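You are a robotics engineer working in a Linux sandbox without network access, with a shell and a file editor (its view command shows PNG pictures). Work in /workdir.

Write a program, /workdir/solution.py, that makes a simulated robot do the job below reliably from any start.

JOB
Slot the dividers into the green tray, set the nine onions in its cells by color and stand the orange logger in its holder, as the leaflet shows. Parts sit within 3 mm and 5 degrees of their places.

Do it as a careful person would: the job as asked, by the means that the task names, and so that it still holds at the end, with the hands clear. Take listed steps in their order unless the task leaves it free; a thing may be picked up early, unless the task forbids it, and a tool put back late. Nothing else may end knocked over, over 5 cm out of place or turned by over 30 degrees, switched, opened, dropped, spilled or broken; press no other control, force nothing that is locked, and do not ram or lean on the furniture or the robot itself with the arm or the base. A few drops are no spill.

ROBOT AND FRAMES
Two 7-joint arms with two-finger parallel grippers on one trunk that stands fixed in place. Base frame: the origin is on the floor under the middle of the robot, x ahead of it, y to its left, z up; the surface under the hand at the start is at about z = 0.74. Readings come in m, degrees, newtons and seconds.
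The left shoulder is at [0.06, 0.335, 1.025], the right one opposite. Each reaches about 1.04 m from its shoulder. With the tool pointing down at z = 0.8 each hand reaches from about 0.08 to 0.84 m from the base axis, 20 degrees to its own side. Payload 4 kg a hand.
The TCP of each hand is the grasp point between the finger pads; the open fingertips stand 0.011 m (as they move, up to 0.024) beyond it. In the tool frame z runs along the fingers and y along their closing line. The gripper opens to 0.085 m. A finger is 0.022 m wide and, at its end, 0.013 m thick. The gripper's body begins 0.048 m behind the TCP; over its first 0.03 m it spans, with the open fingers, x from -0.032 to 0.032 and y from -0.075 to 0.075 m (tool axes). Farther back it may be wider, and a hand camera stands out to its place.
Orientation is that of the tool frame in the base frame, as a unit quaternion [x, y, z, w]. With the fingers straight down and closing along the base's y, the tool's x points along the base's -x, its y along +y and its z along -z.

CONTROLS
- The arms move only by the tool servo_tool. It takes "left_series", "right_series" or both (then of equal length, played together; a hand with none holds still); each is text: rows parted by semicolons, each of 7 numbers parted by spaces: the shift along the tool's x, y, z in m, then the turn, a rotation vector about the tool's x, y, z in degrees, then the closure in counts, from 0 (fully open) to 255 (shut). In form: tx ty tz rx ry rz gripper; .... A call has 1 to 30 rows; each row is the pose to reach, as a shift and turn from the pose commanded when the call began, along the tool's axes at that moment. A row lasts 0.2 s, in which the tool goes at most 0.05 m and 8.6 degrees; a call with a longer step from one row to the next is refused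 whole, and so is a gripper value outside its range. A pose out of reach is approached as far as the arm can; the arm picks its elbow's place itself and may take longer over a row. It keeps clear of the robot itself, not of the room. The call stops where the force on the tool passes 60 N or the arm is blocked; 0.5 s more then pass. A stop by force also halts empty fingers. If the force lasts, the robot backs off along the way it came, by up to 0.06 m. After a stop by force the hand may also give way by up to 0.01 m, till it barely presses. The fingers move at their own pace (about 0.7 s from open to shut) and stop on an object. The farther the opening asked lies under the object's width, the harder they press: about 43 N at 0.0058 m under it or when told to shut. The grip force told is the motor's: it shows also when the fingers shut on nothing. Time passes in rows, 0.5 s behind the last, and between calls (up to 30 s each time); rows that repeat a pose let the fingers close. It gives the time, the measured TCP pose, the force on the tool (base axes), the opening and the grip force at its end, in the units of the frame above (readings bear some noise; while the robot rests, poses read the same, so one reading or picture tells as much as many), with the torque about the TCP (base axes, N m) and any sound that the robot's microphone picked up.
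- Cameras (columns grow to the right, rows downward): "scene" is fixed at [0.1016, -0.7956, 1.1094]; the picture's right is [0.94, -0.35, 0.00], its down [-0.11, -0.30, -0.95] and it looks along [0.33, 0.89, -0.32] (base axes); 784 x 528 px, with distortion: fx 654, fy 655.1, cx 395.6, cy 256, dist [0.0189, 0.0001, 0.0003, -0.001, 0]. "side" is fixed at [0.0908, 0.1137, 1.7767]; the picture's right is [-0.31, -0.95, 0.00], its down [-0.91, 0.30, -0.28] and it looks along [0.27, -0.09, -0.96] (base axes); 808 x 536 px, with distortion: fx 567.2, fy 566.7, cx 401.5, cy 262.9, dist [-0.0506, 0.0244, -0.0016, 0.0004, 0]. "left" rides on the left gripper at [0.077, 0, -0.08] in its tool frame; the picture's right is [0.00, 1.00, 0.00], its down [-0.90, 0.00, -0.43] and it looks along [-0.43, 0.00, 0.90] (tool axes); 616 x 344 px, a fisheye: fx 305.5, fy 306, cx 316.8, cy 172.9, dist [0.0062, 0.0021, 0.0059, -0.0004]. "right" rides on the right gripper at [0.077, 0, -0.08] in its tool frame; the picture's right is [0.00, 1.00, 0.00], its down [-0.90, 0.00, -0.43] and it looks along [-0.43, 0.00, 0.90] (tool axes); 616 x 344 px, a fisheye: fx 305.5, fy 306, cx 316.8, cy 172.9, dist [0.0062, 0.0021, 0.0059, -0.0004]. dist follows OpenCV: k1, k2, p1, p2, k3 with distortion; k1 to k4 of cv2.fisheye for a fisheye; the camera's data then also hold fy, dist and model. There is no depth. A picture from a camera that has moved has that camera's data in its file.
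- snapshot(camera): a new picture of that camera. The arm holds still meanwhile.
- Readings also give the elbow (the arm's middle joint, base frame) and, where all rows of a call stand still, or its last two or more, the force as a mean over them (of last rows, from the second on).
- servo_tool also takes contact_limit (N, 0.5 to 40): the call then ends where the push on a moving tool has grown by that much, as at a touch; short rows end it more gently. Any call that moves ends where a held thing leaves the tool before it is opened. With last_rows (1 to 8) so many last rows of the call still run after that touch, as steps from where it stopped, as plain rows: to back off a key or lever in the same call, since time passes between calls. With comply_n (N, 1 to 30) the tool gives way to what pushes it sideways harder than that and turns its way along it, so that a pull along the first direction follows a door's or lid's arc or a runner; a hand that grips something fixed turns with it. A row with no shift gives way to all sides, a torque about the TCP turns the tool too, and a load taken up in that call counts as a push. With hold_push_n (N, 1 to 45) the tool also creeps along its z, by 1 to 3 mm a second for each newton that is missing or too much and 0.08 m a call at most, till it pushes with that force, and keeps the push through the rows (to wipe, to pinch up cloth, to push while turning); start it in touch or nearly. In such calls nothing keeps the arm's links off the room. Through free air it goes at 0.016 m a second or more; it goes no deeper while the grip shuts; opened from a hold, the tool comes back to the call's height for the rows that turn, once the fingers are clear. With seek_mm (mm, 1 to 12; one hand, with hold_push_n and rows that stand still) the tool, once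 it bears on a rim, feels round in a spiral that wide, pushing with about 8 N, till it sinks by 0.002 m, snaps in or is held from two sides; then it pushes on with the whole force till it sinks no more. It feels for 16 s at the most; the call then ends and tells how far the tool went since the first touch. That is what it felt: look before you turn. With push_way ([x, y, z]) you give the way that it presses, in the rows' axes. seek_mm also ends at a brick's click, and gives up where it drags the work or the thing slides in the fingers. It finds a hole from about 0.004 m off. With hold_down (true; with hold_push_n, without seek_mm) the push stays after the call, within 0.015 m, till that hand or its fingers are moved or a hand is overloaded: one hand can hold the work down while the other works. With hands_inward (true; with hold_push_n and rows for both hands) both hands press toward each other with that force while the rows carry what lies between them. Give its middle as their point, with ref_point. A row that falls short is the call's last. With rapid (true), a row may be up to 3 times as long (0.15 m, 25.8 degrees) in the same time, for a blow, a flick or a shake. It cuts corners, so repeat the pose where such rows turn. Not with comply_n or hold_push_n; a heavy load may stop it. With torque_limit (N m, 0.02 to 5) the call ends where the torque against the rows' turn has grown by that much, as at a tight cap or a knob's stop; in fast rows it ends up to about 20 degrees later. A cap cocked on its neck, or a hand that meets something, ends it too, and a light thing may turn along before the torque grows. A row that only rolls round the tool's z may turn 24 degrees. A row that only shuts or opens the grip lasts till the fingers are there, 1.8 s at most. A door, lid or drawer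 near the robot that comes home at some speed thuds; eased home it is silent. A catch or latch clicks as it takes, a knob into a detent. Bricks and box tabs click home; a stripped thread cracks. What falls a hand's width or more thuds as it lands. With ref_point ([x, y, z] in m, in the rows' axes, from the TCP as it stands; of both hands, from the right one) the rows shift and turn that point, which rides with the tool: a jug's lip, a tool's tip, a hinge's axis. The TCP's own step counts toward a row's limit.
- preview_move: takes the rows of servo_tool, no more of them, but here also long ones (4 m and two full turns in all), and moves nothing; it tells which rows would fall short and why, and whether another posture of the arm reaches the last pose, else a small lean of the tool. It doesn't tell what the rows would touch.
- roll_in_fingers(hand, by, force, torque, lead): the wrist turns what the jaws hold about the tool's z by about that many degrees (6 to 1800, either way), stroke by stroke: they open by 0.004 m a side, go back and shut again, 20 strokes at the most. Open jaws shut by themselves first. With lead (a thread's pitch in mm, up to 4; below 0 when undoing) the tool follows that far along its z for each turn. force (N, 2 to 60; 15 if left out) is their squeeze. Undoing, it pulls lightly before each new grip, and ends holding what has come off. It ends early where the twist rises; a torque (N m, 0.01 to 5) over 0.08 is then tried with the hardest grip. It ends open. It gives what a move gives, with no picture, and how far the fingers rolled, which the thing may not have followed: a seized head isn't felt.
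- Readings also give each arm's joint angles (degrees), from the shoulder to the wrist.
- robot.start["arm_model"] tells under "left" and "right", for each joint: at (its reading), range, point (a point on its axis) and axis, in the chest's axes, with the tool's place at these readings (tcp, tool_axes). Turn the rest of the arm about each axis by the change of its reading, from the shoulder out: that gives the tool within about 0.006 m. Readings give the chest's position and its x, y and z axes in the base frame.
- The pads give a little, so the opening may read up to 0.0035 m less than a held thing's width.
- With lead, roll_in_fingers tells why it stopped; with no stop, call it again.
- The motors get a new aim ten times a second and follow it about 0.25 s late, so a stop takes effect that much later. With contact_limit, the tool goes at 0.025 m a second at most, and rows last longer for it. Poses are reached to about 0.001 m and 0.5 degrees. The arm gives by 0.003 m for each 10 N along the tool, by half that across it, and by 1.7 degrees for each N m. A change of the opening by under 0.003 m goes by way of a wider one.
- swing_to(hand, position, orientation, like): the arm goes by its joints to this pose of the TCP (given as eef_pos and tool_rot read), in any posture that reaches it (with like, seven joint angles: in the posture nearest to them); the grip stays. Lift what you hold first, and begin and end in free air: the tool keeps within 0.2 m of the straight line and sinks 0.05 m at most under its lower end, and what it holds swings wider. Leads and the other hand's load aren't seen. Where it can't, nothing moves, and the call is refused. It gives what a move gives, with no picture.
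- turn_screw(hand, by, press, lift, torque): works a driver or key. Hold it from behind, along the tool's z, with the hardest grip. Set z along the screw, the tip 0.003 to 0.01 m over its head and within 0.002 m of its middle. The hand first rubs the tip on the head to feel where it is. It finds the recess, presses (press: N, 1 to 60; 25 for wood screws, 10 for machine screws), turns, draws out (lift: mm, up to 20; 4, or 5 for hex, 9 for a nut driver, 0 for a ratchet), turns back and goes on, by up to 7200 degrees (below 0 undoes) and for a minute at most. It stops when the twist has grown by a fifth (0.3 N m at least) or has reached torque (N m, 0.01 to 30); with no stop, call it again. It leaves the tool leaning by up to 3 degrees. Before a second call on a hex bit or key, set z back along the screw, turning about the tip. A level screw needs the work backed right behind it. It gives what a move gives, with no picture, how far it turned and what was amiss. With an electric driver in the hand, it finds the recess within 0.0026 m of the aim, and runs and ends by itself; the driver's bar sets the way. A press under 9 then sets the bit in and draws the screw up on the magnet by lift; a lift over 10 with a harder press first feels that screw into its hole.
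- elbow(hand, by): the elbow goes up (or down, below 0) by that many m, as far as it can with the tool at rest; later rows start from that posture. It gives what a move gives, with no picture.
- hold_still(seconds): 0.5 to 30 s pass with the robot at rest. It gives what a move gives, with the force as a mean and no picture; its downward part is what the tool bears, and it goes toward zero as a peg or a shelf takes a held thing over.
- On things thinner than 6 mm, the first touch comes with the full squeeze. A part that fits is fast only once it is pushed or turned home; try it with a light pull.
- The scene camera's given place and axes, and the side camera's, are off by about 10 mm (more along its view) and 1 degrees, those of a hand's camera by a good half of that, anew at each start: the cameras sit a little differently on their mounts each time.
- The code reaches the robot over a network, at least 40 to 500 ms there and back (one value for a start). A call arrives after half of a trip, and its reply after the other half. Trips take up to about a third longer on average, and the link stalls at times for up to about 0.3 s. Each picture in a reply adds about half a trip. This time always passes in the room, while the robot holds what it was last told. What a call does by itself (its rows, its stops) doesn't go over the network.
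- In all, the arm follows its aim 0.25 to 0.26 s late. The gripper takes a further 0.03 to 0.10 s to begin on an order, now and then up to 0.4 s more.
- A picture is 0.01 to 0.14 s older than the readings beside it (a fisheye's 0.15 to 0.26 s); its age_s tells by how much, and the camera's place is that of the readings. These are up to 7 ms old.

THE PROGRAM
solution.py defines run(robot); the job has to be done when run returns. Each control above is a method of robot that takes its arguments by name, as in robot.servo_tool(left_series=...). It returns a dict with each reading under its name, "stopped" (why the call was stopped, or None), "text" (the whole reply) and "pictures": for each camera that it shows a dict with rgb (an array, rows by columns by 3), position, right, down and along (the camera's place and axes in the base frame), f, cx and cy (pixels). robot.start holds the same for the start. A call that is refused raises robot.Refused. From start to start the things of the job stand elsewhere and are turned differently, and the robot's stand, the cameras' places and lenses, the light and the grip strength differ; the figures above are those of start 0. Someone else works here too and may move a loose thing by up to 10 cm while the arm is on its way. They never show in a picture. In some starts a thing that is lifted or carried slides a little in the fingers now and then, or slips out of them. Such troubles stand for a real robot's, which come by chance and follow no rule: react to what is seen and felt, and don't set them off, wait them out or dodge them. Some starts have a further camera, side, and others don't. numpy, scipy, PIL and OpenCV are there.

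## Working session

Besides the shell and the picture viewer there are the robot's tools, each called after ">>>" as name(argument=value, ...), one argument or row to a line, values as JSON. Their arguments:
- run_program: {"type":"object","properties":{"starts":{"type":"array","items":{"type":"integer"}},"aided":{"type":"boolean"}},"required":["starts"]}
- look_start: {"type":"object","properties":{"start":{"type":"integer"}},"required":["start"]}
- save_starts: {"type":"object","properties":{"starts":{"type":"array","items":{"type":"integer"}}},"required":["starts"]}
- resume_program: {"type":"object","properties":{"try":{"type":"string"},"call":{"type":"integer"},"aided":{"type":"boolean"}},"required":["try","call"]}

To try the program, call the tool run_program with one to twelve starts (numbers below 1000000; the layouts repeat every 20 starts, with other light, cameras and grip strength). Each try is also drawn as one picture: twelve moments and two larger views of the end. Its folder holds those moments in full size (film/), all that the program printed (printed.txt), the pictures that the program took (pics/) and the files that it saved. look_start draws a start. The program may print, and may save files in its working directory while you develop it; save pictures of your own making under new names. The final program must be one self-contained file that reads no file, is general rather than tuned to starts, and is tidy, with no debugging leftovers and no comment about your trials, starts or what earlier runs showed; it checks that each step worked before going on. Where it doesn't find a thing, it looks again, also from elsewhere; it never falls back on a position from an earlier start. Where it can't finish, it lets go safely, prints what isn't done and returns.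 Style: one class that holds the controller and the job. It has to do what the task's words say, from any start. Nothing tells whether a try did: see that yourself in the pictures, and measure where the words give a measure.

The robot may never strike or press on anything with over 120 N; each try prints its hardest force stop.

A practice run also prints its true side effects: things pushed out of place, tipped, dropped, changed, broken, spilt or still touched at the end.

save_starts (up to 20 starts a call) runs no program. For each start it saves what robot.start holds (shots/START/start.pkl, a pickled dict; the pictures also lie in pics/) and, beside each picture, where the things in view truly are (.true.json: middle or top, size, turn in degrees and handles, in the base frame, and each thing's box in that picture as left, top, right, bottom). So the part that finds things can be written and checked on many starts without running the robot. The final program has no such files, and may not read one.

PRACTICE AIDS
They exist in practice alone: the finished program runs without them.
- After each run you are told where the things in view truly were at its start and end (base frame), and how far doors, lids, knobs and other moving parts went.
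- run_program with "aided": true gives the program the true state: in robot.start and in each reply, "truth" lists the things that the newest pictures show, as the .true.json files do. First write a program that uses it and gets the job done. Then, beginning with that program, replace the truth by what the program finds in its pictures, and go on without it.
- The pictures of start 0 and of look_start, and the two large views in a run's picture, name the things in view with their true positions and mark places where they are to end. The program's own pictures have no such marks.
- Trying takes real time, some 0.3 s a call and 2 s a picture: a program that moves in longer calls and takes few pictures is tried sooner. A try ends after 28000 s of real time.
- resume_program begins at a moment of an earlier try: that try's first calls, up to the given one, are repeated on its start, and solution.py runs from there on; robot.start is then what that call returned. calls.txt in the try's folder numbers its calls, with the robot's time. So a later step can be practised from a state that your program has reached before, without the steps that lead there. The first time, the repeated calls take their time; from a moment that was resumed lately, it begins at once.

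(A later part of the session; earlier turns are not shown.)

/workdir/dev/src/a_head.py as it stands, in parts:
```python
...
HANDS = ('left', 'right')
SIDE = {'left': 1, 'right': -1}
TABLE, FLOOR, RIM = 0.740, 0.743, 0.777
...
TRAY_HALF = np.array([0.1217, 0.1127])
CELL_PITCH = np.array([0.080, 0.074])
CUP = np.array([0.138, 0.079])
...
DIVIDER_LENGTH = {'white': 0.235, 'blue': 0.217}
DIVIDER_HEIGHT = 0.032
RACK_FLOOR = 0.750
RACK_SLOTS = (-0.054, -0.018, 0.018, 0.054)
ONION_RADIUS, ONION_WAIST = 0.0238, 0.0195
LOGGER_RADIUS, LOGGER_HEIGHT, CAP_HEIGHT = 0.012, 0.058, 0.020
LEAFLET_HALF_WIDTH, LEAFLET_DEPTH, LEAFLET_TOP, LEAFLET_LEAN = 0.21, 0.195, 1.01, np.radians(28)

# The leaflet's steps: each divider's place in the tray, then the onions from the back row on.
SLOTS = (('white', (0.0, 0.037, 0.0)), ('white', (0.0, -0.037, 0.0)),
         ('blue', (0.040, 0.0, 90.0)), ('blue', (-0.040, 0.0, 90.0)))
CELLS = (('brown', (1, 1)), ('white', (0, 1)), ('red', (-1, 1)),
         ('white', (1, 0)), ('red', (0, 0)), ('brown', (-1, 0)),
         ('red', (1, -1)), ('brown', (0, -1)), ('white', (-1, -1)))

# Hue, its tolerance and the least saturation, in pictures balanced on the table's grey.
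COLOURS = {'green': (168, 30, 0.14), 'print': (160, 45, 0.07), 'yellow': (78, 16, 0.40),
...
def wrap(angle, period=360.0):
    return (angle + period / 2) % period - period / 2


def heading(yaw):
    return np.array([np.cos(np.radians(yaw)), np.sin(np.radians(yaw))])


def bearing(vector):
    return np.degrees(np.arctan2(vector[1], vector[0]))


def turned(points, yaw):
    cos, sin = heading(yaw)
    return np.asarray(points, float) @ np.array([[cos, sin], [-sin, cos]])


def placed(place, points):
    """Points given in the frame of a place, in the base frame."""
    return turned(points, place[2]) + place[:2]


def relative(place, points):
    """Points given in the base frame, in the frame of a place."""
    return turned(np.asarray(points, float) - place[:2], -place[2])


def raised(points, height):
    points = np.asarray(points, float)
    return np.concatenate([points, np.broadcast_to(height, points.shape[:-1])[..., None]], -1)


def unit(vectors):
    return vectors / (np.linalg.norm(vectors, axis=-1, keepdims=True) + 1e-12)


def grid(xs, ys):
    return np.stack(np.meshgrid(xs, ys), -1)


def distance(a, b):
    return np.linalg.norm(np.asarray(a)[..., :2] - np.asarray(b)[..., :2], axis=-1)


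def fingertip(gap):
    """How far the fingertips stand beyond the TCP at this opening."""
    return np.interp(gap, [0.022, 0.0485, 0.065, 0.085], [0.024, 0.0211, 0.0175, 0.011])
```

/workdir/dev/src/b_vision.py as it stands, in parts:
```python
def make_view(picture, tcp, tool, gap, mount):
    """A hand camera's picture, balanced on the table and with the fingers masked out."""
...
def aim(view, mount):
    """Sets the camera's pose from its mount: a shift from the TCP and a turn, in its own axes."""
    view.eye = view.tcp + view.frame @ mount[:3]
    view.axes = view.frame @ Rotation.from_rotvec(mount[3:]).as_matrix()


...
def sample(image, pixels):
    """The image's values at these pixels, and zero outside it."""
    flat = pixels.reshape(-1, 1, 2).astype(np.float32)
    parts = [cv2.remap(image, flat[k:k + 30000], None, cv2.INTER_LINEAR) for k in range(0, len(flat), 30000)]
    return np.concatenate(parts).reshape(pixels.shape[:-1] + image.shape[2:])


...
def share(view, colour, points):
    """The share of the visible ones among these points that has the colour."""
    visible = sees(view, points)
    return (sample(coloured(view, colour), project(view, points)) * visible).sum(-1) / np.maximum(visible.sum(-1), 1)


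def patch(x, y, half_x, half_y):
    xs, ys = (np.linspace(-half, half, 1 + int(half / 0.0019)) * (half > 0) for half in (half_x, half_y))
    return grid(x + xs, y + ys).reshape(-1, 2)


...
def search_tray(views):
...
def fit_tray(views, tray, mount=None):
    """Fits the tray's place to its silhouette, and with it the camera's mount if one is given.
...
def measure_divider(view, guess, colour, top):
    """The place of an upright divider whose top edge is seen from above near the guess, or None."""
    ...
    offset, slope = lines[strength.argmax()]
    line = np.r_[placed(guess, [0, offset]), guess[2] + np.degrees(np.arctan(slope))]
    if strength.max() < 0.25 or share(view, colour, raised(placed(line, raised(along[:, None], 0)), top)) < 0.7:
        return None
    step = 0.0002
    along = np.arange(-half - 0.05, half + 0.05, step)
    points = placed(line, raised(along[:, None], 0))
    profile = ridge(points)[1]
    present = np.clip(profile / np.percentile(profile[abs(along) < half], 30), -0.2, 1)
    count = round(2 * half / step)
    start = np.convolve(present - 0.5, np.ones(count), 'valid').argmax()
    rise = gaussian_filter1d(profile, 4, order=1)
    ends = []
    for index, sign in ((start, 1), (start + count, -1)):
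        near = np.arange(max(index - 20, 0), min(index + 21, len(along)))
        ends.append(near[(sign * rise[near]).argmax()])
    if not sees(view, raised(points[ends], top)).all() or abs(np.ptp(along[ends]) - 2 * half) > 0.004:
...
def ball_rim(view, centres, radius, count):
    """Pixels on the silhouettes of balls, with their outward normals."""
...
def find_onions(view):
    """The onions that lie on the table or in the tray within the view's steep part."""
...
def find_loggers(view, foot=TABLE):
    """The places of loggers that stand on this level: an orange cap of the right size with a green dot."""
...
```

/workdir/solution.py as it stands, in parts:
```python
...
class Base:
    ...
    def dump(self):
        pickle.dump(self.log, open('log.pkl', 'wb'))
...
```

View /workdir/view/a.png

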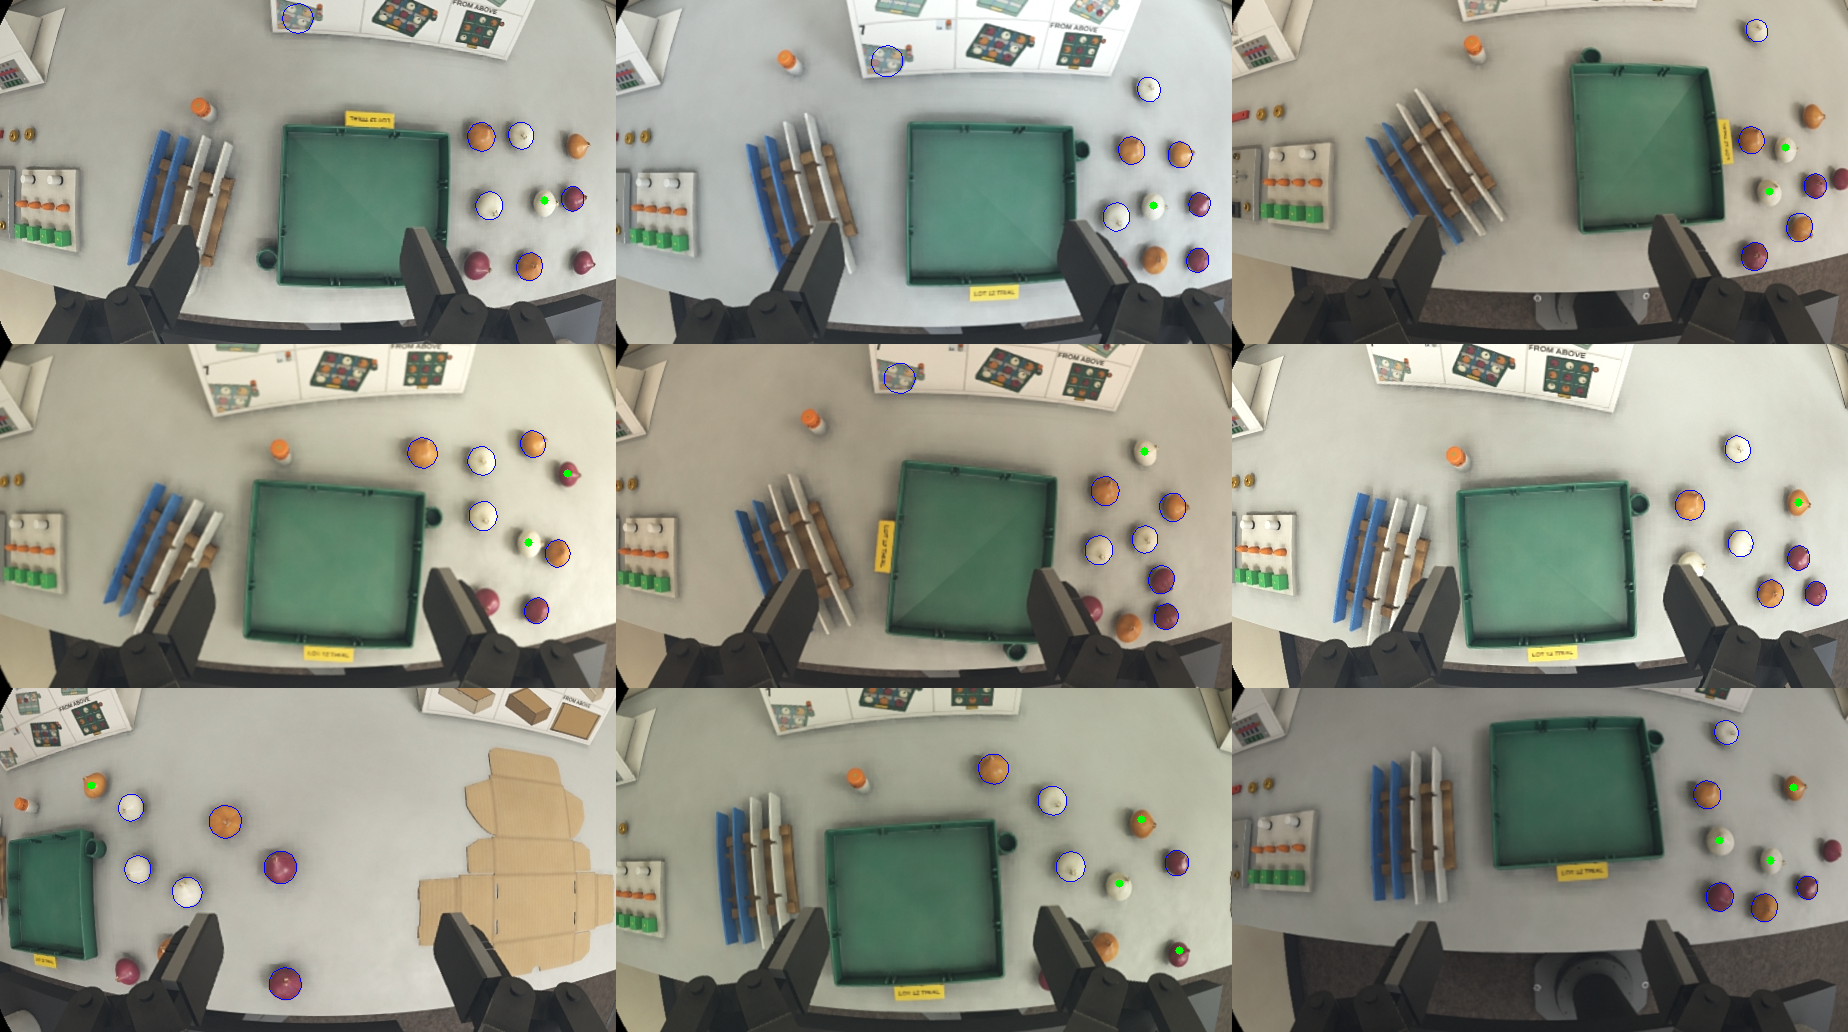

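```bash
cd /workdir/dev; python3 - <<'E'
s=open('src/a_head.py').read()
s=s.replace("# The leaflet's steps","""WRIST = 0.31
CARRY, LOOK, HIGH = 0.88, 0.91, 1.0
CAMERA_BEHIND = 0.077
ROW_SHIFT, ROW_TURN = 0.045, 8.0
# The hand and wrist as balls: x, y, z in the tool's axes, and radius.
HAND_BALLS = np.array([(0, 0.03, 0.005, 0.025), (0, -0.03, 0.005, 0.025), (0, 0.045, -0.05, 0.04),
                       (0, -0.045, -0.05, 0.04), (0.08, 0, -0.09, 0.04), (0.04, 0, -0.17, 0.06),
                       (0, 0, -0.12, 0.055), (0, 0, -0.24, 0.055)])

# The leaflet's steps""")
open('src/a_head.py','w').write(s)
s=open('src/b_vision.py').read()
s=s.replace("profile / np.percentile(profile[abs(along) < half], 30)","profile / max(np.percentile(profile[abs(along) < half], 30), 0.03)")
open('src/b_vision.py','w').write(s)
E
cat > src/c_geom.py <<'E'

def tool_axes(yaw, pitch):
    """The tool's axes as columns. The camera looks along the yaw, and a pitch tips the fingers that way."""
    angles = np.stack(np.broadcast_arrays(yaw, -np.asarray(pitch)), -1)
    return Rotation.from_euler('ZY', angles, degrees=True).as_matrix() * [-1, 1, -1]


def pose_of(position, axes):
    yaw = bearing(axes[:2, 1]) - 90
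    return np.r_[position, yaw, np.degrees(np.arctan2(axes[:2, 2] @ heading(yaw), -axes[2, 2]))]


def at_height(pose, height):
    return np.r_[pose[:2], height, pose[3:]]


def steps(start, goal, shift, turn=ROW_TURN):
    """Evenly spaced poses after start, up to goal."""
    count = max(np.linalg.norm((goal - start)[:3]) / shift, np.linalg.norm((goal - start)[3:]) / turn, 1)
    return np.linspace(start, goal, int(np.ceil(count - 1e-6)) + 1)[1:]


def paced(path, shift):
    """Rows along a path of poses that start and end gently."""
    moves = np.diff(path, axis=0)
    lengths = np.maximum(np.linalg.norm(moves[:, :3], axis=1) / shift, np.linalg.norm(moves[:, 3:], axis=1) / ROW_TURN)
    marks = np.r_[0, np.cumsum(lengths + 1e-9)]
    count = int(np.ceil(marks[-1])) + 2
    speeds = np.minimum(np.minimum(np.arange(1, count + 1), np.arange(count, 0, -1)) / 2.5, 1)
    times = np.cumsum(speeds) / speeds.sum() * marks[-1]
    return np.stack([np.interp(times, marks, column) for column in path.T], -1)


def box_gap(place, half, points):
    """How far these points are outside a box that stands at the place."""
    beyond = abs(relative(place, points)) - half
    return np.linalg.norm(np.maximum(beyond, 0), axis=-1) + np.minimum(beyond.max(-1), 0)


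def counts(gap):
    return int(round(np.clip(255 * (1 - gap / 0.085), 0, 255)))

E
cat > src/d_robot.py <<'E'

class Job:
    """The controller and the job. A step that fails raises RuntimeError and is tried afresh."""

    def __init__(self, robot):
        self.robot = robot
        self.state = robot.start
        self.shoulder, self.roll_sign, self.mount = {}, {}, {}
        self.pose, self.command, self.doubt = {}, {}, {}
        self.grip = dict.fromkeys(HANDS, 0)
        self.held = dict.fromkeys(HANDS)
        self.calibrated = set()
        self.views = []
        self.tray = self.rack = self.leaflet = self.logger = None
        self.onions = []
        for hand in HANDS:
            model, picture = robot.start['arm_model'][hand], robot.start['pictures'][hand]
            self.shoulder[hand] = np.add(robot.start['chest position'], model['point'][1])
            self.roll_sign[hand] = np.sign(model['axis'][6][2])
            frame = np.c_[picture['right'], picture['down'], picture['along']]
            self.mount[hand] = np.r_[(picture['position'] - self.measured(hand)[0]) @ frame, 0, 0, 0]
            self.resync(hand)

    # Moving

    def measured(self, hand):
        return np.array(self.state[hand + '_eef_pos']), Rotation.from_quat(self.state[hand + '_tool_rot']).as_matrix()

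    def gap(self, hand):
        return self.state[hand + '_finger_gap']

    def arm(self, hand, poses):
        """From the shoulder to the wrist, for these poses."""
        fingers = tool_axes(poses[..., 3], poses[..., 4])[..., 2]
        return poses[..., :3] - WRIST * fingers - self.shoulder[hand]

    def resync(self, hand):
        """Takes the measured pose as the commanded one, after a call that ended early."""
        self.command[hand] = self.measured(hand)
        self.pose[hand] = pose_of(*self.command[hand])
        self.doubt[hand] = 1.0

    def follow(self, hand, poses, **options):
        """Plays the poses as rows. Returns False if a touch or the arm's reach ended them early."""
        poses = np.concatenate([poses, poses[-1:]])
        for part in np.array_split(poses, np.ceil(len(poses) / (30 if options else 21))):
            origin, axes = self.command[hand]
            turns = axes.T @ tool_axes(part[:, 3], part[:, 4])
            rows = np.c_[(part[:, :3] - origin) @ axes, Rotation.from_matrix(turns).as_rotvec(degrees=True)]
            series = '; '.join(' '.join('%.6f' % value for value in row) + ' %d' % self.grip[hand] for row in rows)
            self.state = self.robot.servo_tool(**{hand + '_series': series}, **options)
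            position, measured = self.measured(hand)
            goal, goal_axes = part[-1, :3], axes @ turns[-1]
            twist = Rotation.from_matrix(goal_axes.T @ measured).as_rotvec()
            if self.state['stopped'] or np.linalg.norm(position - goal) > 0.008 or np.linalg.norm(twist) > 0.05:
                self.resync(hand)
                self.check_hold(hand)
                return False
            loaded = np.linalg.norm(self.state[hand + '_wrist_force']) > 2.5
            gain = 0 if loaded else self.doubt[hand] / (self.doubt[hand] + 1)
            self.doubt[hand] = self.doubt[hand] * (1 - gain) + 0.02
            self.command[hand] = (goal + gain * (position - goal),
                                  goal_axes @ Rotation.from_rotvec(gain * twist).as_matrix())
            self.pose[hand] = part[-1]
        self.check_hold(hand)
        return True

    def check_hold(self, hand):
        if self.held[hand] and self.gap(hand) < self.held[hand].least_gap:
            lost, self.held[hand] = self.held[hand], None
            raise RuntimeError('the %s slipped out of the fingers' % lost.name)

    def near_turn(self, hand, pose):
        """The same pose, with its yaw counted from the hand's present one."""
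        return np.r_[pose[:3], self.pose[hand][3] + wrap(pose[3] - self.pose[hand][3]), pose[4]]

    def glide(self, hand, pose, shift=0.025):
        """A short straight move through free air."""
        if not self.follow(hand, paced(np.array([self.pose[hand], self.near_turn(hand, pose)]), shift)):
            raise RuntimeError('the %s arm could not finish a move' % hand)

    def feel(self, hand, pose, limit, shift=0.002):
        """A slow straight move that ends at a touch. Returns True if there was none."""
        return self.follow(hand, steps(self.pose[hand], self.near_turn(hand, pose), shift, 1.0), contact_limit=limit)

    def rise(self, hand, height=CARRY):
        if self.pose[hand][2] < height - 0.002:
            self.glide(hand, at_height(self.pose[hand], height), 0.02)

    def set_gap(self, hand, gap):
        self.grip[hand] = counts(gap)
        self.state = self.robot.servo_tool(**{hand + '_series': '; '.join(['0 0 0 0 0 0 %d' % self.grip[hand]] * 2)})

    def leaflet_gap(self, hand, poses):
        """How far the hand and what it holds stay from the leaflet, for each pose."""
        if self.leaflet is None:
            return np.ones(len(poses))
        balls = np.concatenate([HAND_BALLS, self.held[hand].balls]) if self.held[hand] else HAND_BALLS
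        centres = poses[:, None, :3] + balls[:, :3] @ tool_axes(poses[:, 3], poses[:, 4]).transpose(0, 2, 1)
        x, y = np.moveaxis(relative(self.leaflet, centres[..., :2]), -1, 0)
        before = (centres[..., 2] - TABLE) * np.sin(LEAFLET_LEAN) - y * np.cos(LEAFLET_LEAN)
        outside = np.max([before, abs(x) - LEAFLET_HALF_WIDTH, y - LEAFLET_DEPTH, centres[..., 2] - LEAFLET_TOP], 0)
        return (outside - balls[:, 3]).min(1)

    def route(self, hand, goal):
        """A path to the goal that keeps off the shoulder, the leaflet and the ends of the wrist's roll."""
        start, goal = self.pose[hand].copy(), np.array(goal, float)
        ends = [bearing(self.arm(hand, pose)) for pose in (start, goal)]
        roll = self.roll_sign[hand] * self.state[hand + '_joint angles'][6]
        roll += wrap(start[3] - ends[0] - 180 - roll)
        goal[3] = start[3] + ends[1] - ends[0] + wrap(goal[3] - ends[1] - 180) - roll
        least = min(0.33, *(np.linalg.norm(self.arm(hand, pose)[:2]) for pose in (start, goal)))
        back = np.r_[turned([0, -1], -90 if self.leaflet is None else self.leaflet[2]), 0, 0, 0]
        paths = []
        for pull in np.arange(0, 0.26, 0.05):
            corners = [start, start + pull * back, goal + pull * back, goal]
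            path = np.concatenate([[start]] + [steps(a, b, 0.01, 3) for a, b in zip(corners, corners[1:])])
            arm = self.arm(hand, path)[:, :2]
            path[:, :2] += unit(arm) * np.maximum(least - np.linalg.norm(arm, axis=1), 0)[:, None]
            gaps = self.leaflet_gap(hand, path)
            if gaps.min() >= min(0.02, gaps[0], gaps[-1]) - 0.002:
                return path
            paths.append((gaps.min(), path))
        gap, path = max(paths, key=lambda option: option[0])
        if gap < 0:
            raise RuntimeError('the leaflet is in the way')
        return path

    def raise_elbow(self, hand, tolerance=45):
        """Brings the elbow back above the arm if it has swung out by more than the tolerance."""
        arm = unit(self.arm(hand, self.pose[hand]))
        elbow, up = (unit(v - v @ arm * arm) for v in (self.state[hand + '_elbow'] - self.shoulder[hand], np.eye(3)[2]))
        if elbow @ up < np.cos(np.radians(tolerance)):
            self.state = self.robot.elbow(hand=hand, by=0.25)
            self.resync(hand)

    def travel(self, hand, goal):
        self.rise(hand)
        for _ in range(3):
            arrived = self.follow(hand, paced(self.route(hand, goal), 0.03 if self.held[hand] else ROW_SHIFT))
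            self.raise_elbow(hand, 45 if arrived else 5)
            if arrived:
                return
        raise RuntimeError('the %s arm could not get to its place' % hand)

    def park(self, hand):
        spot = self.shoulder[hand][:2] + 0.37 * heading(38 * SIDE[hand])
        if distance(self.pose[hand], spot) > 0.02:
            self.travel(hand, np.r_[spot, 0.96, 180 + 38 * SIDE[hand], 0])

    def take_turn(self, hand):
        """Clears the other arm away, so that this one can work."""
        self.park('left' if hand == 'right' else 'right')
        if hand not in self.calibrated:
            self.calibrate(hand)

    def strain(self, hand, poses):
        """A cost for working in each pose and above it: infinite out of reach or at the leaflet."""
        above = poses.copy()
        above[:, 2] = np.maximum(poses[:, 2], CARRY)
        arm = self.arm(hand, poses)
        near, far = np.linalg.norm(arm[:, :2], axis=1), np.linalg.norm(self.arm(hand, above), axis=1)
        roll = abs(wrap(poses[:, 3] - bearing(arm.T) - 180))
        room = np.minimum(self.leaflet_gap(hand, poses), self.leaflet_gap(hand, above))
        cost = ((roll / 100) ** 4 + (poses[:, 4] / 8) ** 2 + 60 * np.maximum(0.30 - near, 0)
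                + 40 * np.maximum(far - 0.68, 0) + 100 * np.maximum(0.04 - room, 0))
        return np.where((near > 0.26) & (far < 0.722) & (roll < 140) & (room > 0.008), cost, np.inf)

    # Looking

    def view(self, hand, picture=None):
        if picture is None:
            picture = self.robot.snapshot(camera=hand)['pictures'][hand]
        view = make_view(picture, *self.measured(hand), self.gap(hand), self.mount[hand])
        view.hand = hand
        return view

    def look(self, hand, spot, yaw=None, ahead=0.06, height=LOOK):
        """A view in which the spot lies this far ahead of the point under the camera, as nearly as can be."""
        outward = bearing(spot - self.shoulder[hand][:2])
        yaws = outward + 180 + np.arange(-120, 121, 15) if yaw is None else np.array([yaw])
        shifts = grid(np.arange(-0.3, 0.301, 0.01), np.arange(-0.3, 0.301, 0.01)).reshape(-1, 2)
        shifts = shifts[np.argsort(np.linalg.norm(shifts, axis=1))]
        for tried in (shifts[:1], shifts[::3]):
            poses = np.array([np.r_[spot + heading(angle) * (CAMERA_BEHIND - ahead) + shift, height, angle, 0]
                              for angle in yaws for shift in tried])
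            cost = self.strain(hand, poses) + 200 * np.tile(np.linalg.norm(tried, axis=1), len(yaws))
            cost[np.linalg.norm(self.arm(hand, poses)[:, :2], axis=1) < 0.28 + 0.6 * (height - LOOK)] = np.inf
            if np.isfinite(cost.min()):
                self.travel(hand, poses[cost.argmin()])
                return self.view(hand)
        raise RuntimeError('there is no place to look from')

    def survey(self, hand):
        """Views of this arm's half of the table, from places that stay short of the leaflet."""
        self.rise(hand, HIGH)
        side, views = SIDE[hand], []
        turn = 1 if self.roll_sign[hand] * self.state[hand + '_joint angles'][6] < 0 else -1
        for y, yaw in ((0.07 if turn == side else 0.19, 90), (0.33, 90), (0.22, 170)):
            self.travel(hand, np.array([0.47, side * y, HIGH, turn * yaw, 0]))
            views.append(self.view(hand))
        return views

    def look_round(self):
        """Surveys the whole table with both hands."""
        self.views = []
        for hand in ('right', 'left'):
            self.park('left' if hand == 'right' else 'right')
            self.views += self.survey(hand)

    def calibrate(self, hand):
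        """Finds the camera's true mount from views of the tray in several directions."""
        for _ in range(3):
            facing = bearing(self.tray[:2] - self.shoulder[hand][:2]) + 180
            turns = ((90, 0.05, LOOK), (0, -0.05, HIGH - 0.03), (0, 0.06, LOOK), (-90, -0.05, LOOK))
            views = [self.look(hand, self.tray[:2] + turned([0, aside], facing + turn), facing + turn, 0.075, height)
                     for turn, aside, height in turns]
            fit = fit_tray(views, self.tray, self.mount[hand])
            if fit:
                self.tray, self.mount[hand] = fit
                self.calibrated.add(hand)
                for view in self.views:
                    aim(view, self.mount[view.hand])
                return
            self.tray = self.first_found(search_tray, views[-2:], 'tray')
        raise RuntimeError('the %s camera could not be set up on the tray' % hand)

    def first_found(self, search, views, name):
        """The result of a search in these views or, failing that, in a new survey."""
        found = search(views)
        if found is None:
            self.look_round()
            found = search(self.views)
        if found is None:
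            raise RuntimeError('the %s was not found' % name)
        return found

    def find_tray(self, hand, local, yaw, ahead):
        """Measures the tray from above a point of it, looking along a yaw in its frame."""
        for attempt in range(4):
            before = self.tray
            if attempt % 2 == 0:
                view = self.look(hand, placed(before, local), before[2] + yaw, ahead)
            else:
                view = self.look(hand, before[:2], None, 0.08, HIGH - 0.03)
            fit = fit_tray([view], before)
            if fit is None or distance(fit[0], before) > 0.012 or abs(wrap(fit[0][2] - before[2])) > 4:
                found = search_tray([view])
                fit = found is not None and fit_tray([view], found)
            if fit:
                self.tray = fit[0]
                if attempt % 2 == 0 and distance(self.tray, before) < 0.012:
                    return view
        raise RuntimeError('the tray could not be measured')

E
cat > src/e_job.py <<'E'
    # Gripping

    def room(self, points, skip=None):
        """How far these points on the table are from every known thing but the one at skip."""
        rounds = [(onion.spot, ONION_RADIUS) for onion in self.onions] + [(placed(self.tray, CUP), 0.016)]
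        rounds += [] if self.logger is None else [(self.logger, LOGGER_RADIUS)]
        gaps = [distance(points, spot) - radius for spot, radius in rounds
                if skip is None or distance(spot, skip) > 0.015]
        gaps += [box_gap(self.tray, TRAY_HALF, points),
                 box_gap(np.r_[placed(self.tray, [0, -0.124]), self.tray[2]], [0.036, 0.012], points),
                 box_gap(self.rack, [0.075, 0.072], points),
                 box_gap(np.r_[placed(self.leaflet, [0, LEAFLET_DEPTH / 2]), self.leaflet[2]],
                         [LEAFLET_HALF_WIDTH, LEAFLET_DEPTH / 2], points)]
        return np.min(gaps, 0)

    def stances(self, point, yaws, pitches, width, beyond, free=False):
        """The best (cost, pose) for each (hand, pitch) that puts the pads, this far beyond the TCP, at the point.

        With free, the open fingers also keep clear of the things round a thing of that width.
        """
        options = {}
        for hand, pitch in itertools.product(HANDS, pitches):
            poses = np.c_[point - beyond * tool_axes(yaws, pitch)[..., 2], yaws, np.full(len(yaws), pitch)]
            cost = self.strain(hand, poses)
            if free:
                fingers = grid([-0.011, 0, 0.011], np.outer([-1, 1], width / 2 + np.array([0.008, 0.021])).ravel())
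                room = self.room(np.array([point[:2] + turned(fingers, yaw) for yaw in yaws]), point).min((1, 2))
                cost = cost + 400 * np.maximum(0.012 - room, 0) + 1500 * np.maximum(-room, 0)
            if np.isfinite(cost.min()):
                options[hand, pitch] = (cost.min(), poses[cost.argmin()])
        return options

    def grasp(self, hand, pose, name, point, width, opening, balls=()):
        """Grips a thing of this width and lifts it, noting where its point lies in the hand."""
        self.set_gap(hand, opening)
        self.travel(hand, at_height(pose, CARRY))
        self.glide(hand, at_height(pose, pose[2] + 0.04))
        if not self.feel(hand, pose, 5, 0.004):
            raise RuntimeError('the fingers met something above the %s' % name)
        position, axes = self.measured(hand)
        self.set_gap(hand, 0)
        if not width - 0.006 < self.gap(hand) < width + 0.003:
            raise RuntimeError('the fingers missed the %s' % name)
        self.held[hand] = SimpleNamespace(name=name, offset=(point - position) @ axes * [1, 0, 1],
                                          pitch=pose_of(position, axes)[4], width=width,
                                          least_gap=0.5 * self.gap(hand), balls=np.reshape(balls, (-1, 4)))
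        self.glide(hand, at_height(pose, pose[2] + 0.03), 0.01)
        self.rise(hand)

    def holding_at(self, hand, point, yaw, tilt=0.0):
        """The tool pose that brings the held thing's point there."""
        held = self.held[hand]
        return np.r_[point - tool_axes(yaw, held.pitch + tilt) @ held.offset, yaw, held.pitch + tilt]

    def release(self, hand, slack):
        """Eases off the push, opens by the slack and lifts the hand straight up."""
        width, self.held[hand] = self.held[hand].width, None
        self.set_gap(hand, width + slack)
        self.glide(hand, at_height(self.pose[hand], self.pose[hand][2] + 0.035), 0.01)

    def set_down(self, hand, point, yaw, depth, slack):
        """Lowers the held thing by this depth onto the point and lets go of it there."""
        pose = self.holding_at(hand, point, yaw)
        self.travel(hand, at_height(pose, CARRY))
        self.glide(hand, at_height(pose, pose[2] + depth))
        self.feel(hand, at_height(pose, pose[2] - 0.004), 3.5)
        if self.pose[hand][2] > pose[2] + 0.008:
            self.rise(hand)
            return False
        self.release(hand, slack)
        return True

    # Dividers

    def find_divider(self, hand, colour):
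        """The place of a divider of this colour in the rack, with its yaw as the hand should take it."""
        for attempt in range(3):
            facing = bearing(self.rack[:2] - self.shoulder[hand][:2]) + 180
            view = self.look(hand, self.rack[:2], facing + wrap(self.rack[2] - facing, 180), 0.1, LOOK + 0.03 * attempt)
            before, self.rack = self.rack, self.first_found(search_rack, [view], 'rack')
            if distance(before, self.rack) > 0.03:
                continue
            top = RACK_FLOOR + DIVIDER_HEIGHT
            slots = [np.r_[placed(self.rack, [0, y]), facing + wrap(self.rack[2] - facing, 180)] for y in RACK_SLOTS]
            shares = [max(share(view, colour, raised(placed(slot, patch(0, y, 0.045, 0)), top - 0.002))
                          for y in np.arange(-0.006, 0.0061, 0.001)) for slot in slots]
            for index in np.argsort(-np.round(shares, 1), kind='stable'):
                if shares[index] > 0.5:
                    slot = slots[index]
                    view = self.look(hand, slot[:2], slot[2], DIVIDER_LENGTH[colour] / 2 - 0.015)
                    place = measure_divider(view, slot, colour, top)
                    if place is not None:
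                        return place
        raise RuntimeError('no %s divider was found in the rack' % colour)

    def slot_in(self, hand, slot, half, nudge):
        """Sets the divider's near end against the wall, swings the far end in and pushes it home."""
        def pose(shift, height, tilt):
            corner = placed(slot, np.add(nudge, [shift - half, 0]))
            middle = np.r_[corner + half * np.cos(np.radians(tilt)) * heading(slot[2]),
                           height + half * np.sin(np.radians(tilt))]
            return self.near_turn(hand, self.holding_at(hand, middle, slot[2], tilt))

        self.glide(hand, pose(0.0025, RIM + 0.005, 3))
        corners = [self.pose[hand], pose(0.0025, RIM - 0.006, 3), pose(-0.0025, RIM - 0.006, 3),
                   pose(-0.0025, RIM - 0.006, 0), pose(-0.0015, RIM - 0.014, 0)]
        rows = np.concatenate([steps(a, b, 0.0015, 0.4) for a, b in zip(corners, corners[1:])])
        if not self.follow(hand, rows, contact_limit=6):
            return False
        home = pose(-0.0015, FLOOR, 0)
        self.feel(hand, at_height(home, home[2] - 0.003), 6)
        return self.pose[hand][2] < home[2] + 0.008

    def fit_divider(self, colour, local):
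        hand, half = 'left', DIVIDER_LENGTH[colour] / 2
        self.take_turn(hand)
        self.set_gap(hand, 0.085)
        place = self.find_divider(hand, colour)
        grip = np.r_[place[:2], RACK_FLOOR + 0.010]
        options = self.stances(grip, np.array([place[2]]), (0, 8, 15), 0.004, fingertip(0))
        options = [option for (side, _), option in options.items() if side == hand]
        if not options:
            raise RuntimeError('the %s divider is out of reach' % colour)
        self.grasp(hand, min(options, key=lambda option: option[0])[1], colour + ' divider',
                   np.r_[place[:2], RACK_FLOOR], 0.004, 0.020, [(x, 0, 0.02, 0.02) for x in (-half, half)])
        for nudge in ((0, 0), (0.002, 0), (-0.002, 0), (0, 0.002), (0, -0.002)):
            facing = bearing(self.tray[:2] - self.shoulder[hand][:2]) + 180 - self.tray[2]
            yaw = facing + wrap(local[2] - facing, 180)
            self.find_tray(hand, local[:2], yaw, half - 0.015)
            if self.slot_in(hand, np.r_[placed(self.tray, local[:2]), self.tray[2] + yaw], half, nudge):
                self.release(hand, 0.012)
                self.find_tray(hand, local[:2], yaw, half - 0.015)
                return
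            self.rise(hand)
        raise RuntimeError('the %s divider would not go into its slot' % colour)

    # Onions

    def note_onions(self, view):
        """Updates the list of the onions that lie on the table."""
        found = [onion for onion in find_onions(view)
                 if box_gap(self.tray, TRAY_HALF, onion.spot) > 0 and abs(onion.spot[1]) < 0.62
                 and (np.abs(relative(self.leaflet, onion.spot) - [0, 0.1]) > [LEAFLET_HALF_WIDTH, 0.11]).any()]
        for onion in found:
            onion.range = distance(onion.spot, view.eye)
        kept = []
        for onion in self.onions:
            centre = np.r_[onion.spot, TABLE + ONION_WAIST]
            in_sight = (distance(centre, view.eye) < 0.7 * (view.eye[2] - TABLE)
                        and sample(view.usable, ball_rim(view, centre, 0.03, 16)[0]).min() > 0.99)
            if not in_sight and all(distance(onion.spot, new.spot) > 0.03 for new in found):
                kept.append(onion)
        self.onions = kept + found

    def onion_stances(self, spot, pitches=(0, -10, 10, -20, 18)):
        return self.stances(np.r_[spot, TABLE + ONION_WAIST], np.arange(0, 360, 10), pitches,
                            2 * ONION_RADIUS, 0.014, free=True)

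    def cell_stances(self, cell):
        return self.stances(np.r_[placed(self.tray, cell * CELL_PITCH), FLOOR + ONION_WAIST],
                            self.tray[2] + 90 + np.array([41, -41, 139, -139]), (0,), 2 * ONION_RADIUS, 0.014)

    def choose_onion(self, colour, cells):
        """The onion for the first of these cells, such that all of them are filled most easily."""
        onions = [onion for onion in self.onions if onion.colour == colour]
        picks, places = [self.onion_stances(onion.spot) for onion in onions], [self.cell_stances(c) for c in cells]
        costs = [[min([pick[key][0] + place[key][0] + (key[0] == 'left') for key in pick if key in place]
                      + [20 if pick else 100]) for place in places] for pick in picks]
        orders = itertools.permutations(range(len(onions)), min(len(onions), len(cells)))
        return onions[min(orders, key=lambda order: sum(costs[i][k] for k, i in enumerate(order)))[0]]

    def relay(self, picks, places, stances):
        """A free spot on the table where a thing can change hands or grips: the key and the pose to leave it."""
        spots = grid(np.arange(0.27, 0.62, 0.03), np.arange(-0.36, 0.45, 0.03)).reshape(-1, 2)
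        room = self.room(spots)
        best = (np.inf, None, None, None)
        for spot, gap in zip(spots[room > 0.04], room[room > 0.04]):
            there = stances(spot)
            onward = min((there[key][0] + places[key][0] for key in there if key in places), default=np.inf)
            for key in picks:
                if key in there:
                    cost = picks[key][0] + there[key][0] + onward + 50 * max(0.07 - gap, 0)
                    best = min(best, (cost, key, spot, there[key][1]), key=lambda option: option[0])
        if best[1] is None:
            raise RuntimeError('there is no free spot that both moves reach')
        return best[1:]

    def set_onion(self, colour, cells):
        """Carries an onion to the first of these cells, by way of a spot on the table if it must."""
        onion = None
        for _ in range(6):
            if not any(known.colour == colour for known in self.onions):
                self.look_round()
                for view in self.views:
                    self.note_onions(view)
            if not any(known.colour == colour for known in self.onions):
                raise RuntimeError('no %s onion was found' % colour)
            onion = self.choose_onion(colour, cells)
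            picks, places = self.onion_stances(onion.spot), self.cell_stances(cells[0])
            shared = [key for key in picks if key in places]
            if shared:
                key, stop = min(shared, key=lambda k: picks[k][0] + places[k][0] + (k[0] == 'left')), None
            else:
                key, stop, stop_pose = self.relay(picks, places, self.onion_stances)
            hand, pose = key[0], picks[key][1]
            self.take_turn(hand)
            self.set_gap(hand, 0.066)
            self.note_onions(self.look(hand, onion.spot, pose[3], height=CARRY))
            seen = [new for new in self.onions if new is not onion and new.colour == colour
                    and distance(new.spot, onion.spot) < 0.015]
            if not seen:
                self.onions = [known for known in self.onions if known is not onion]
                continue
            onion, pose = seen[0], pose + np.r_[seen[0].spot - onion.spot, 0, 0, 0]
            self.onions.remove(onion)
            self.grasp(hand, pose, colour + ' onion', np.r_[onion.spot, TABLE], 2 * onion.radius, 0.066)
            if stop is not None:
                self.set_down(hand, np.r_[stop, TABLE], stop_pose[3], 0.02, 0.016)
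                onion.spot = stop
                self.onions.append(onion)
                continue
            yaw = places[key][1][3] - self.tray[2]
            for _ in range(3):
                self.find_tray(hand, cells[0] * CELL_PITCH, yaw, 0.06)
                if self.set_down(hand, np.r_[placed(self.tray, cells[0] * CELL_PITCH), FLOOR],
                                 self.tray[2] + yaw, 0.036, 0.005):
                    self.find_tray(hand, cells[0] * CELL_PITCH, yaw, 0.06)
                    return
        raise RuntimeError('the %s onion could not be set in its cell' % colour)

    # Logger

    def logger_stances(self, spot, foot=TABLE, free=True):
        return self.stances(np.r_[spot, foot + LOGGER_HEIGHT - 0.008], np.arange(0, 360, 10), (0, -10, 10, -20, 18),
                            2 * LOGGER_RADIUS, 0.017, free)

    def stand_logger(self):
        for _ in range(5):
            if self.logger is None:
                self.logger = self.first_found(
                    lambda views: next((spot for view in views for spot in find_loggers(view)), None), self.views, 'logger')
            picks, places = self.logger_stances(self.logger), self.logger_stances(placed(self.tray, CUP), FLOOR, False)
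            shared = [key for key in picks if key in places]
            if shared:
                key, stop = min(shared, key=lambda k: picks[k][0] + places[k][0]), None
            else:
                key, stop, stop_pose = self.relay(picks, places, self.logger_stances)
            hand, pose = key[0], picks[key][1]
            self.take_turn(hand)
            self.set_gap(hand, 0.06)
            self.views = [self.look(hand, self.logger, pose[3], 0.04)]
            seen = [spot for spot in find_loggers(self.views[0]) if distance(spot, self.logger) < 0.015]
            if not seen:
                self.logger = None
                continue
            pose, self.logger = pose + np.r_[seen[0] - self.logger, 0, 0, 0], None
            self.grasp(hand, pose, 'logger', np.r_[seen[0], TABLE], 2 * LOGGER_RADIUS, 0.040)
            if stop is not None:
                self.set_down(hand, np.r_[stop, TABLE], stop_pose[3], 0.02, 0.016)
                self.logger = stop
                continue
            yaw = places[key][1][3] - self.tray[2]
            for _ in range(5):
                self.find_tray(hand, CUP, yaw, 0.06)
                if self.set_down(hand, np.r_[placed(self.tray, CUP), FLOOR], self.tray[2] + yaw, 0.030, 0.012):
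                    self.find_tray(hand, CUP, yaw, 0.06)
                    return
        raise RuntimeError('the logger could not be stood in its cup')

    # The job

    def find_things(self):
        first = [self.view(hand, self.state['pictures'][hand]) for hand in HANDS]
        self.look_round()
        self.views += first
        self.leaflet = self.first_found(search_leaflet, self.views, 'leaflet')
        self.tray = self.first_found(search_tray, self.views, 'tray')
        self.rack = self.first_found(search_rack, self.views, 'rack')

    def run(self):
        self.find_things()
        for colour, local in SLOTS:
            self.fit_divider(colour, np.array(local))
        self.take_turn('right')
        for view in self.views:
            self.note_onions(view)
        for index, (colour, _) in enumerate(CELLS):
            self.set_onion(colour, [np.array(cell) for other, cell in CELLS[index:] if other == colour])
        self.stand_logger()
        for hand in HANDS:
            self.park(hand)


def run(robot):
    Job(robot).run()
E
cat > src/harness.py <<'E'


# ---- development harness ----
import pickle, time, traceback, functools, sys
np.set_printoptions(precision=4, suppress=True, linewidth=250)
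_LOG = []; _OUT = []; _DEPTH = [0]
def _say(*a):
    _OUT.append('  ' * _DEPTH[0] + ' '.join(str(x) for x in a))
class _Rec:
    def __init__(s, robot):
        s._r = robot; s.start = robot.start; s.Refused = robot.Refused; _LOG.append(('start', {}, robot.start))
    def __getattr__(s, name):
        f = getattr(s._r, name)
        def call(**kw):
            try: r = f(**kw)
            except s.Refused as e:
                _LOG.append((name, kw, str(e))); _say('REFUSED', name, e); raise
            _LOG.append((name, kw, r)); n = len(_LOG) - 1
            if name == 'snapshot': _say('#%d snap %s' % (n, kw['camera']))
            else:
                h = kw.get('hand') or ('left' if 'left_series' in kw else 'right')
                if h + '_eef_pos' in r:
                    _say('#%d %s%s t%.0f' % (n, h[0], '' if name == 'servo_tool' else ' ' + name, r['clock']), r[h + '_eef_pos'], 'F', r.get(h + '_mean force', r[h + '_wrist_force']), 'M', r[h + '_moment'], 'gap', r[h + '_finger_gap'], 'J', np.round(r[h + '_joint angles']).astype(int), 'STOP ' + r['stopped'] if r['stopped'] else '')
            return r
        return call
def _short(x):
    if isinstance(x, SimpleNamespace): return 'view' if hasattr(x, 'rgb') else {k: _short(v) for k, v in vars(x).items() if k != 'balls'}
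    if isinstance(x, (list, tuple)): return '[' + ', '.join(str(_short(v)) for v in x[:9]) + ']'
    if isinstance(x, np.ndarray): return str(x) if x.size < 10 else 'array'
    if isinstance(x, (float, np.floating)): return round(float(x), 4)
    if callable(x): return getattr(x, '__name__', 'f')
    return x
def _trace(f, method):
    @functools.wraps(f)
    def g(*a, **k):
        head = '%s(%s)' % (f.__name__, ', '.join(str(_short(x)) for x in a[method:]))
        if method: _say('>', head)
        _DEPTH[0] += 1
        try: r = f(*a, **k)
        except Exception as e:
            _DEPTH[0] -= 1; _say('!', f.__name__, repr(e)); raise
        _DEPTH[0] -= 1
        if not method: _say('=', head, '->', _short(r))
        elif r is not None and not hasattr(r, 'rgb'): _say('<', f.__name__, _short(r))
        return r
    return g
for _n in TRACE_F:
    if _n in globals(): globals()[_n] = _trace(globals()[_n], 0)
for _n in TRACE_M:
    if hasattr(Job, _n): setattr(Job, _n, _trace(getattr(Job, _n), 1))
def run(robot):
    t = time.time()
    try: (EXPERIMENT if 'EXPERIMENT' in globals() else lambda j: j.run())(Job(_Rec(robot)))
    except BaseException as e:
        _say(traceback.format_exc()); print('CRASH', repr(e)[:200], traceback.format_exc().splitlines()[-4:-2])
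    print('calls', len(_LOG), 'secs', round(time.time() - t), 'fails', sorted({l.strip().split('Error(')[-1][:60] for l in _OUT if l.strip().startswith('!')}))
    open('trace.txt', 'w').write('\n'.join(_OUT) + '\n')
    if not getattr(robot, 'replay', False): pickle.dump(_LOG, open('log.pkl', 'wb'))
E
cat > src/trace.py <<'E'
TRACE_F = ['search_tray', 'search_rack', 'search_leaflet', 'fit_tray', 'measure_divider', 'find_onions', 'find_loggers']
TRACE_M = ['calibrate', 'look_round', 'grasp', 'release', 'set_down', 'find_divider', 'slot_in', 'fit_divider', 'set_onion', 'stand_logger', 'choose_onion', 'find_tray']
E
cat > mk.sh <<'E'
cd /workdir/dev; cat src/[a-e]_*.py > job.py
if [ "$1" = final ]; then cp job.py ../solution.py; else cat job.py src/trace.py $1 src/harness.py > ../solution.py; fi
python3 -m py_compile ../solution.py
E
cat > x1.py <<'E'
def EXPERIMENT(j):
    j.find_things()
    for colour, local in SLOTS: j.fit_divider(colour, np.array(local))
E
sh mk.sh x1.py
```

```text
(no output)
```

>>> run_program(
  starts=[0],
  aided=true,
)

```text
start 0: the program ran to its end; ended at 226 s after 112 calls; force stops 0; side effects: none; picture: runs/006_start0/film.png
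truly, at the start (base frame, m): trial tray middle [0.398, 0.107, 0.758], turned 88.0 degrees; white divider middle [0.374, 0.356, 0.766], turned -16.0 degrees; blue divider middle [0.393, 0.426, 0.766], turned -16.0 degrees; white divider middle [0.364, 0.322, 0.766], turned -16.0 degrees; blue divider middle [0.383, 0.391, 0.766], turned -16.0 degrees; humidity logger middle [0.528, 0.33, 0.769], turned 43.0 degrees; small white onion middle [0.386, -0.232, 0.761], turned -94.0 degrees; small brown onion middle [0.49, -0.328, 0.762], turned -83.0 degrees; small red onion middle [0.292, -0.09, 0.761], turned -109.0 degrees; small brown onion middle [0.496, -0.097, 0.762], turned -11.0 degrees; small red onion middle [0.267, -0.35, 0.761], turned -101.0 degrees; small white onion middle [0.502, -0.182, 0.761], turned 119.0 degrees; small red onion middle [0.392, -0.312, 0.761], turned -81.0 degrees; small white onion middle [0.386, -0.109, 0.761], turned 173.0 degrees; small brown onion middle [0.278, -0.202, 0.762], turned 48.0 degrees; leaflet middle [0.752, 0.022, 0.873], turned -93.0 degrees
truly, at the end (base frame, m): trial tray middle [0.401, 0.103, 0.758], turned 88.0 degrees; white divider middle [0.426, 0.086, 0.761], turned -92.0 degrees; blue divider middle [0.389, 0.048, 0.761], turned -2.0 degrees; white divider middle [0.352, 0.089, 0.761], turned -92.0 degrees; blue divider middle [0.391, 0.127, 0.761], turned -2.0 degrees; humidity logger middle [0.528, 0.33, 0.769], turned 43.0 degrees; small white onion middle [0.386, -0.232, 0.761], turned -94.0 degrees; small brown onion middle [0.49, -0.328, 0.762], turned -83.0 degrees; small red onion middle [0.292, -0.09, 0.761], turned -109.0 degrees; small brown onion middle [0.496, -0.097, 0.762], turned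 -11.0 degrees; small red onion middle [0.267, -0.35, 0.761], turned -101.0 degrees; small white onion middle [0.502, -0.182, 0.761], turned 119.0 degrees; small red onion middle [0.392, -0.312, 0.761], turned -81.0 degrees; small white onion middle [0.386, -0.109, 0.761], turned 173.0 degrees; small brown onion middle [0.278, -0.202, 0.762], turned 48.0 degrees; brown mailer left inner wall middle [0.363, -0.606, 0.741], turned to 0.0 degrees (shut 90.0, open 0.0)
truly, parts that move: brown mailer left inner wall turns from 90 (shut) to 0 (open) degrees: 0 at the start, 0 to 0 on the way, 0 at the end
calls 113 secs 319 fails []
```

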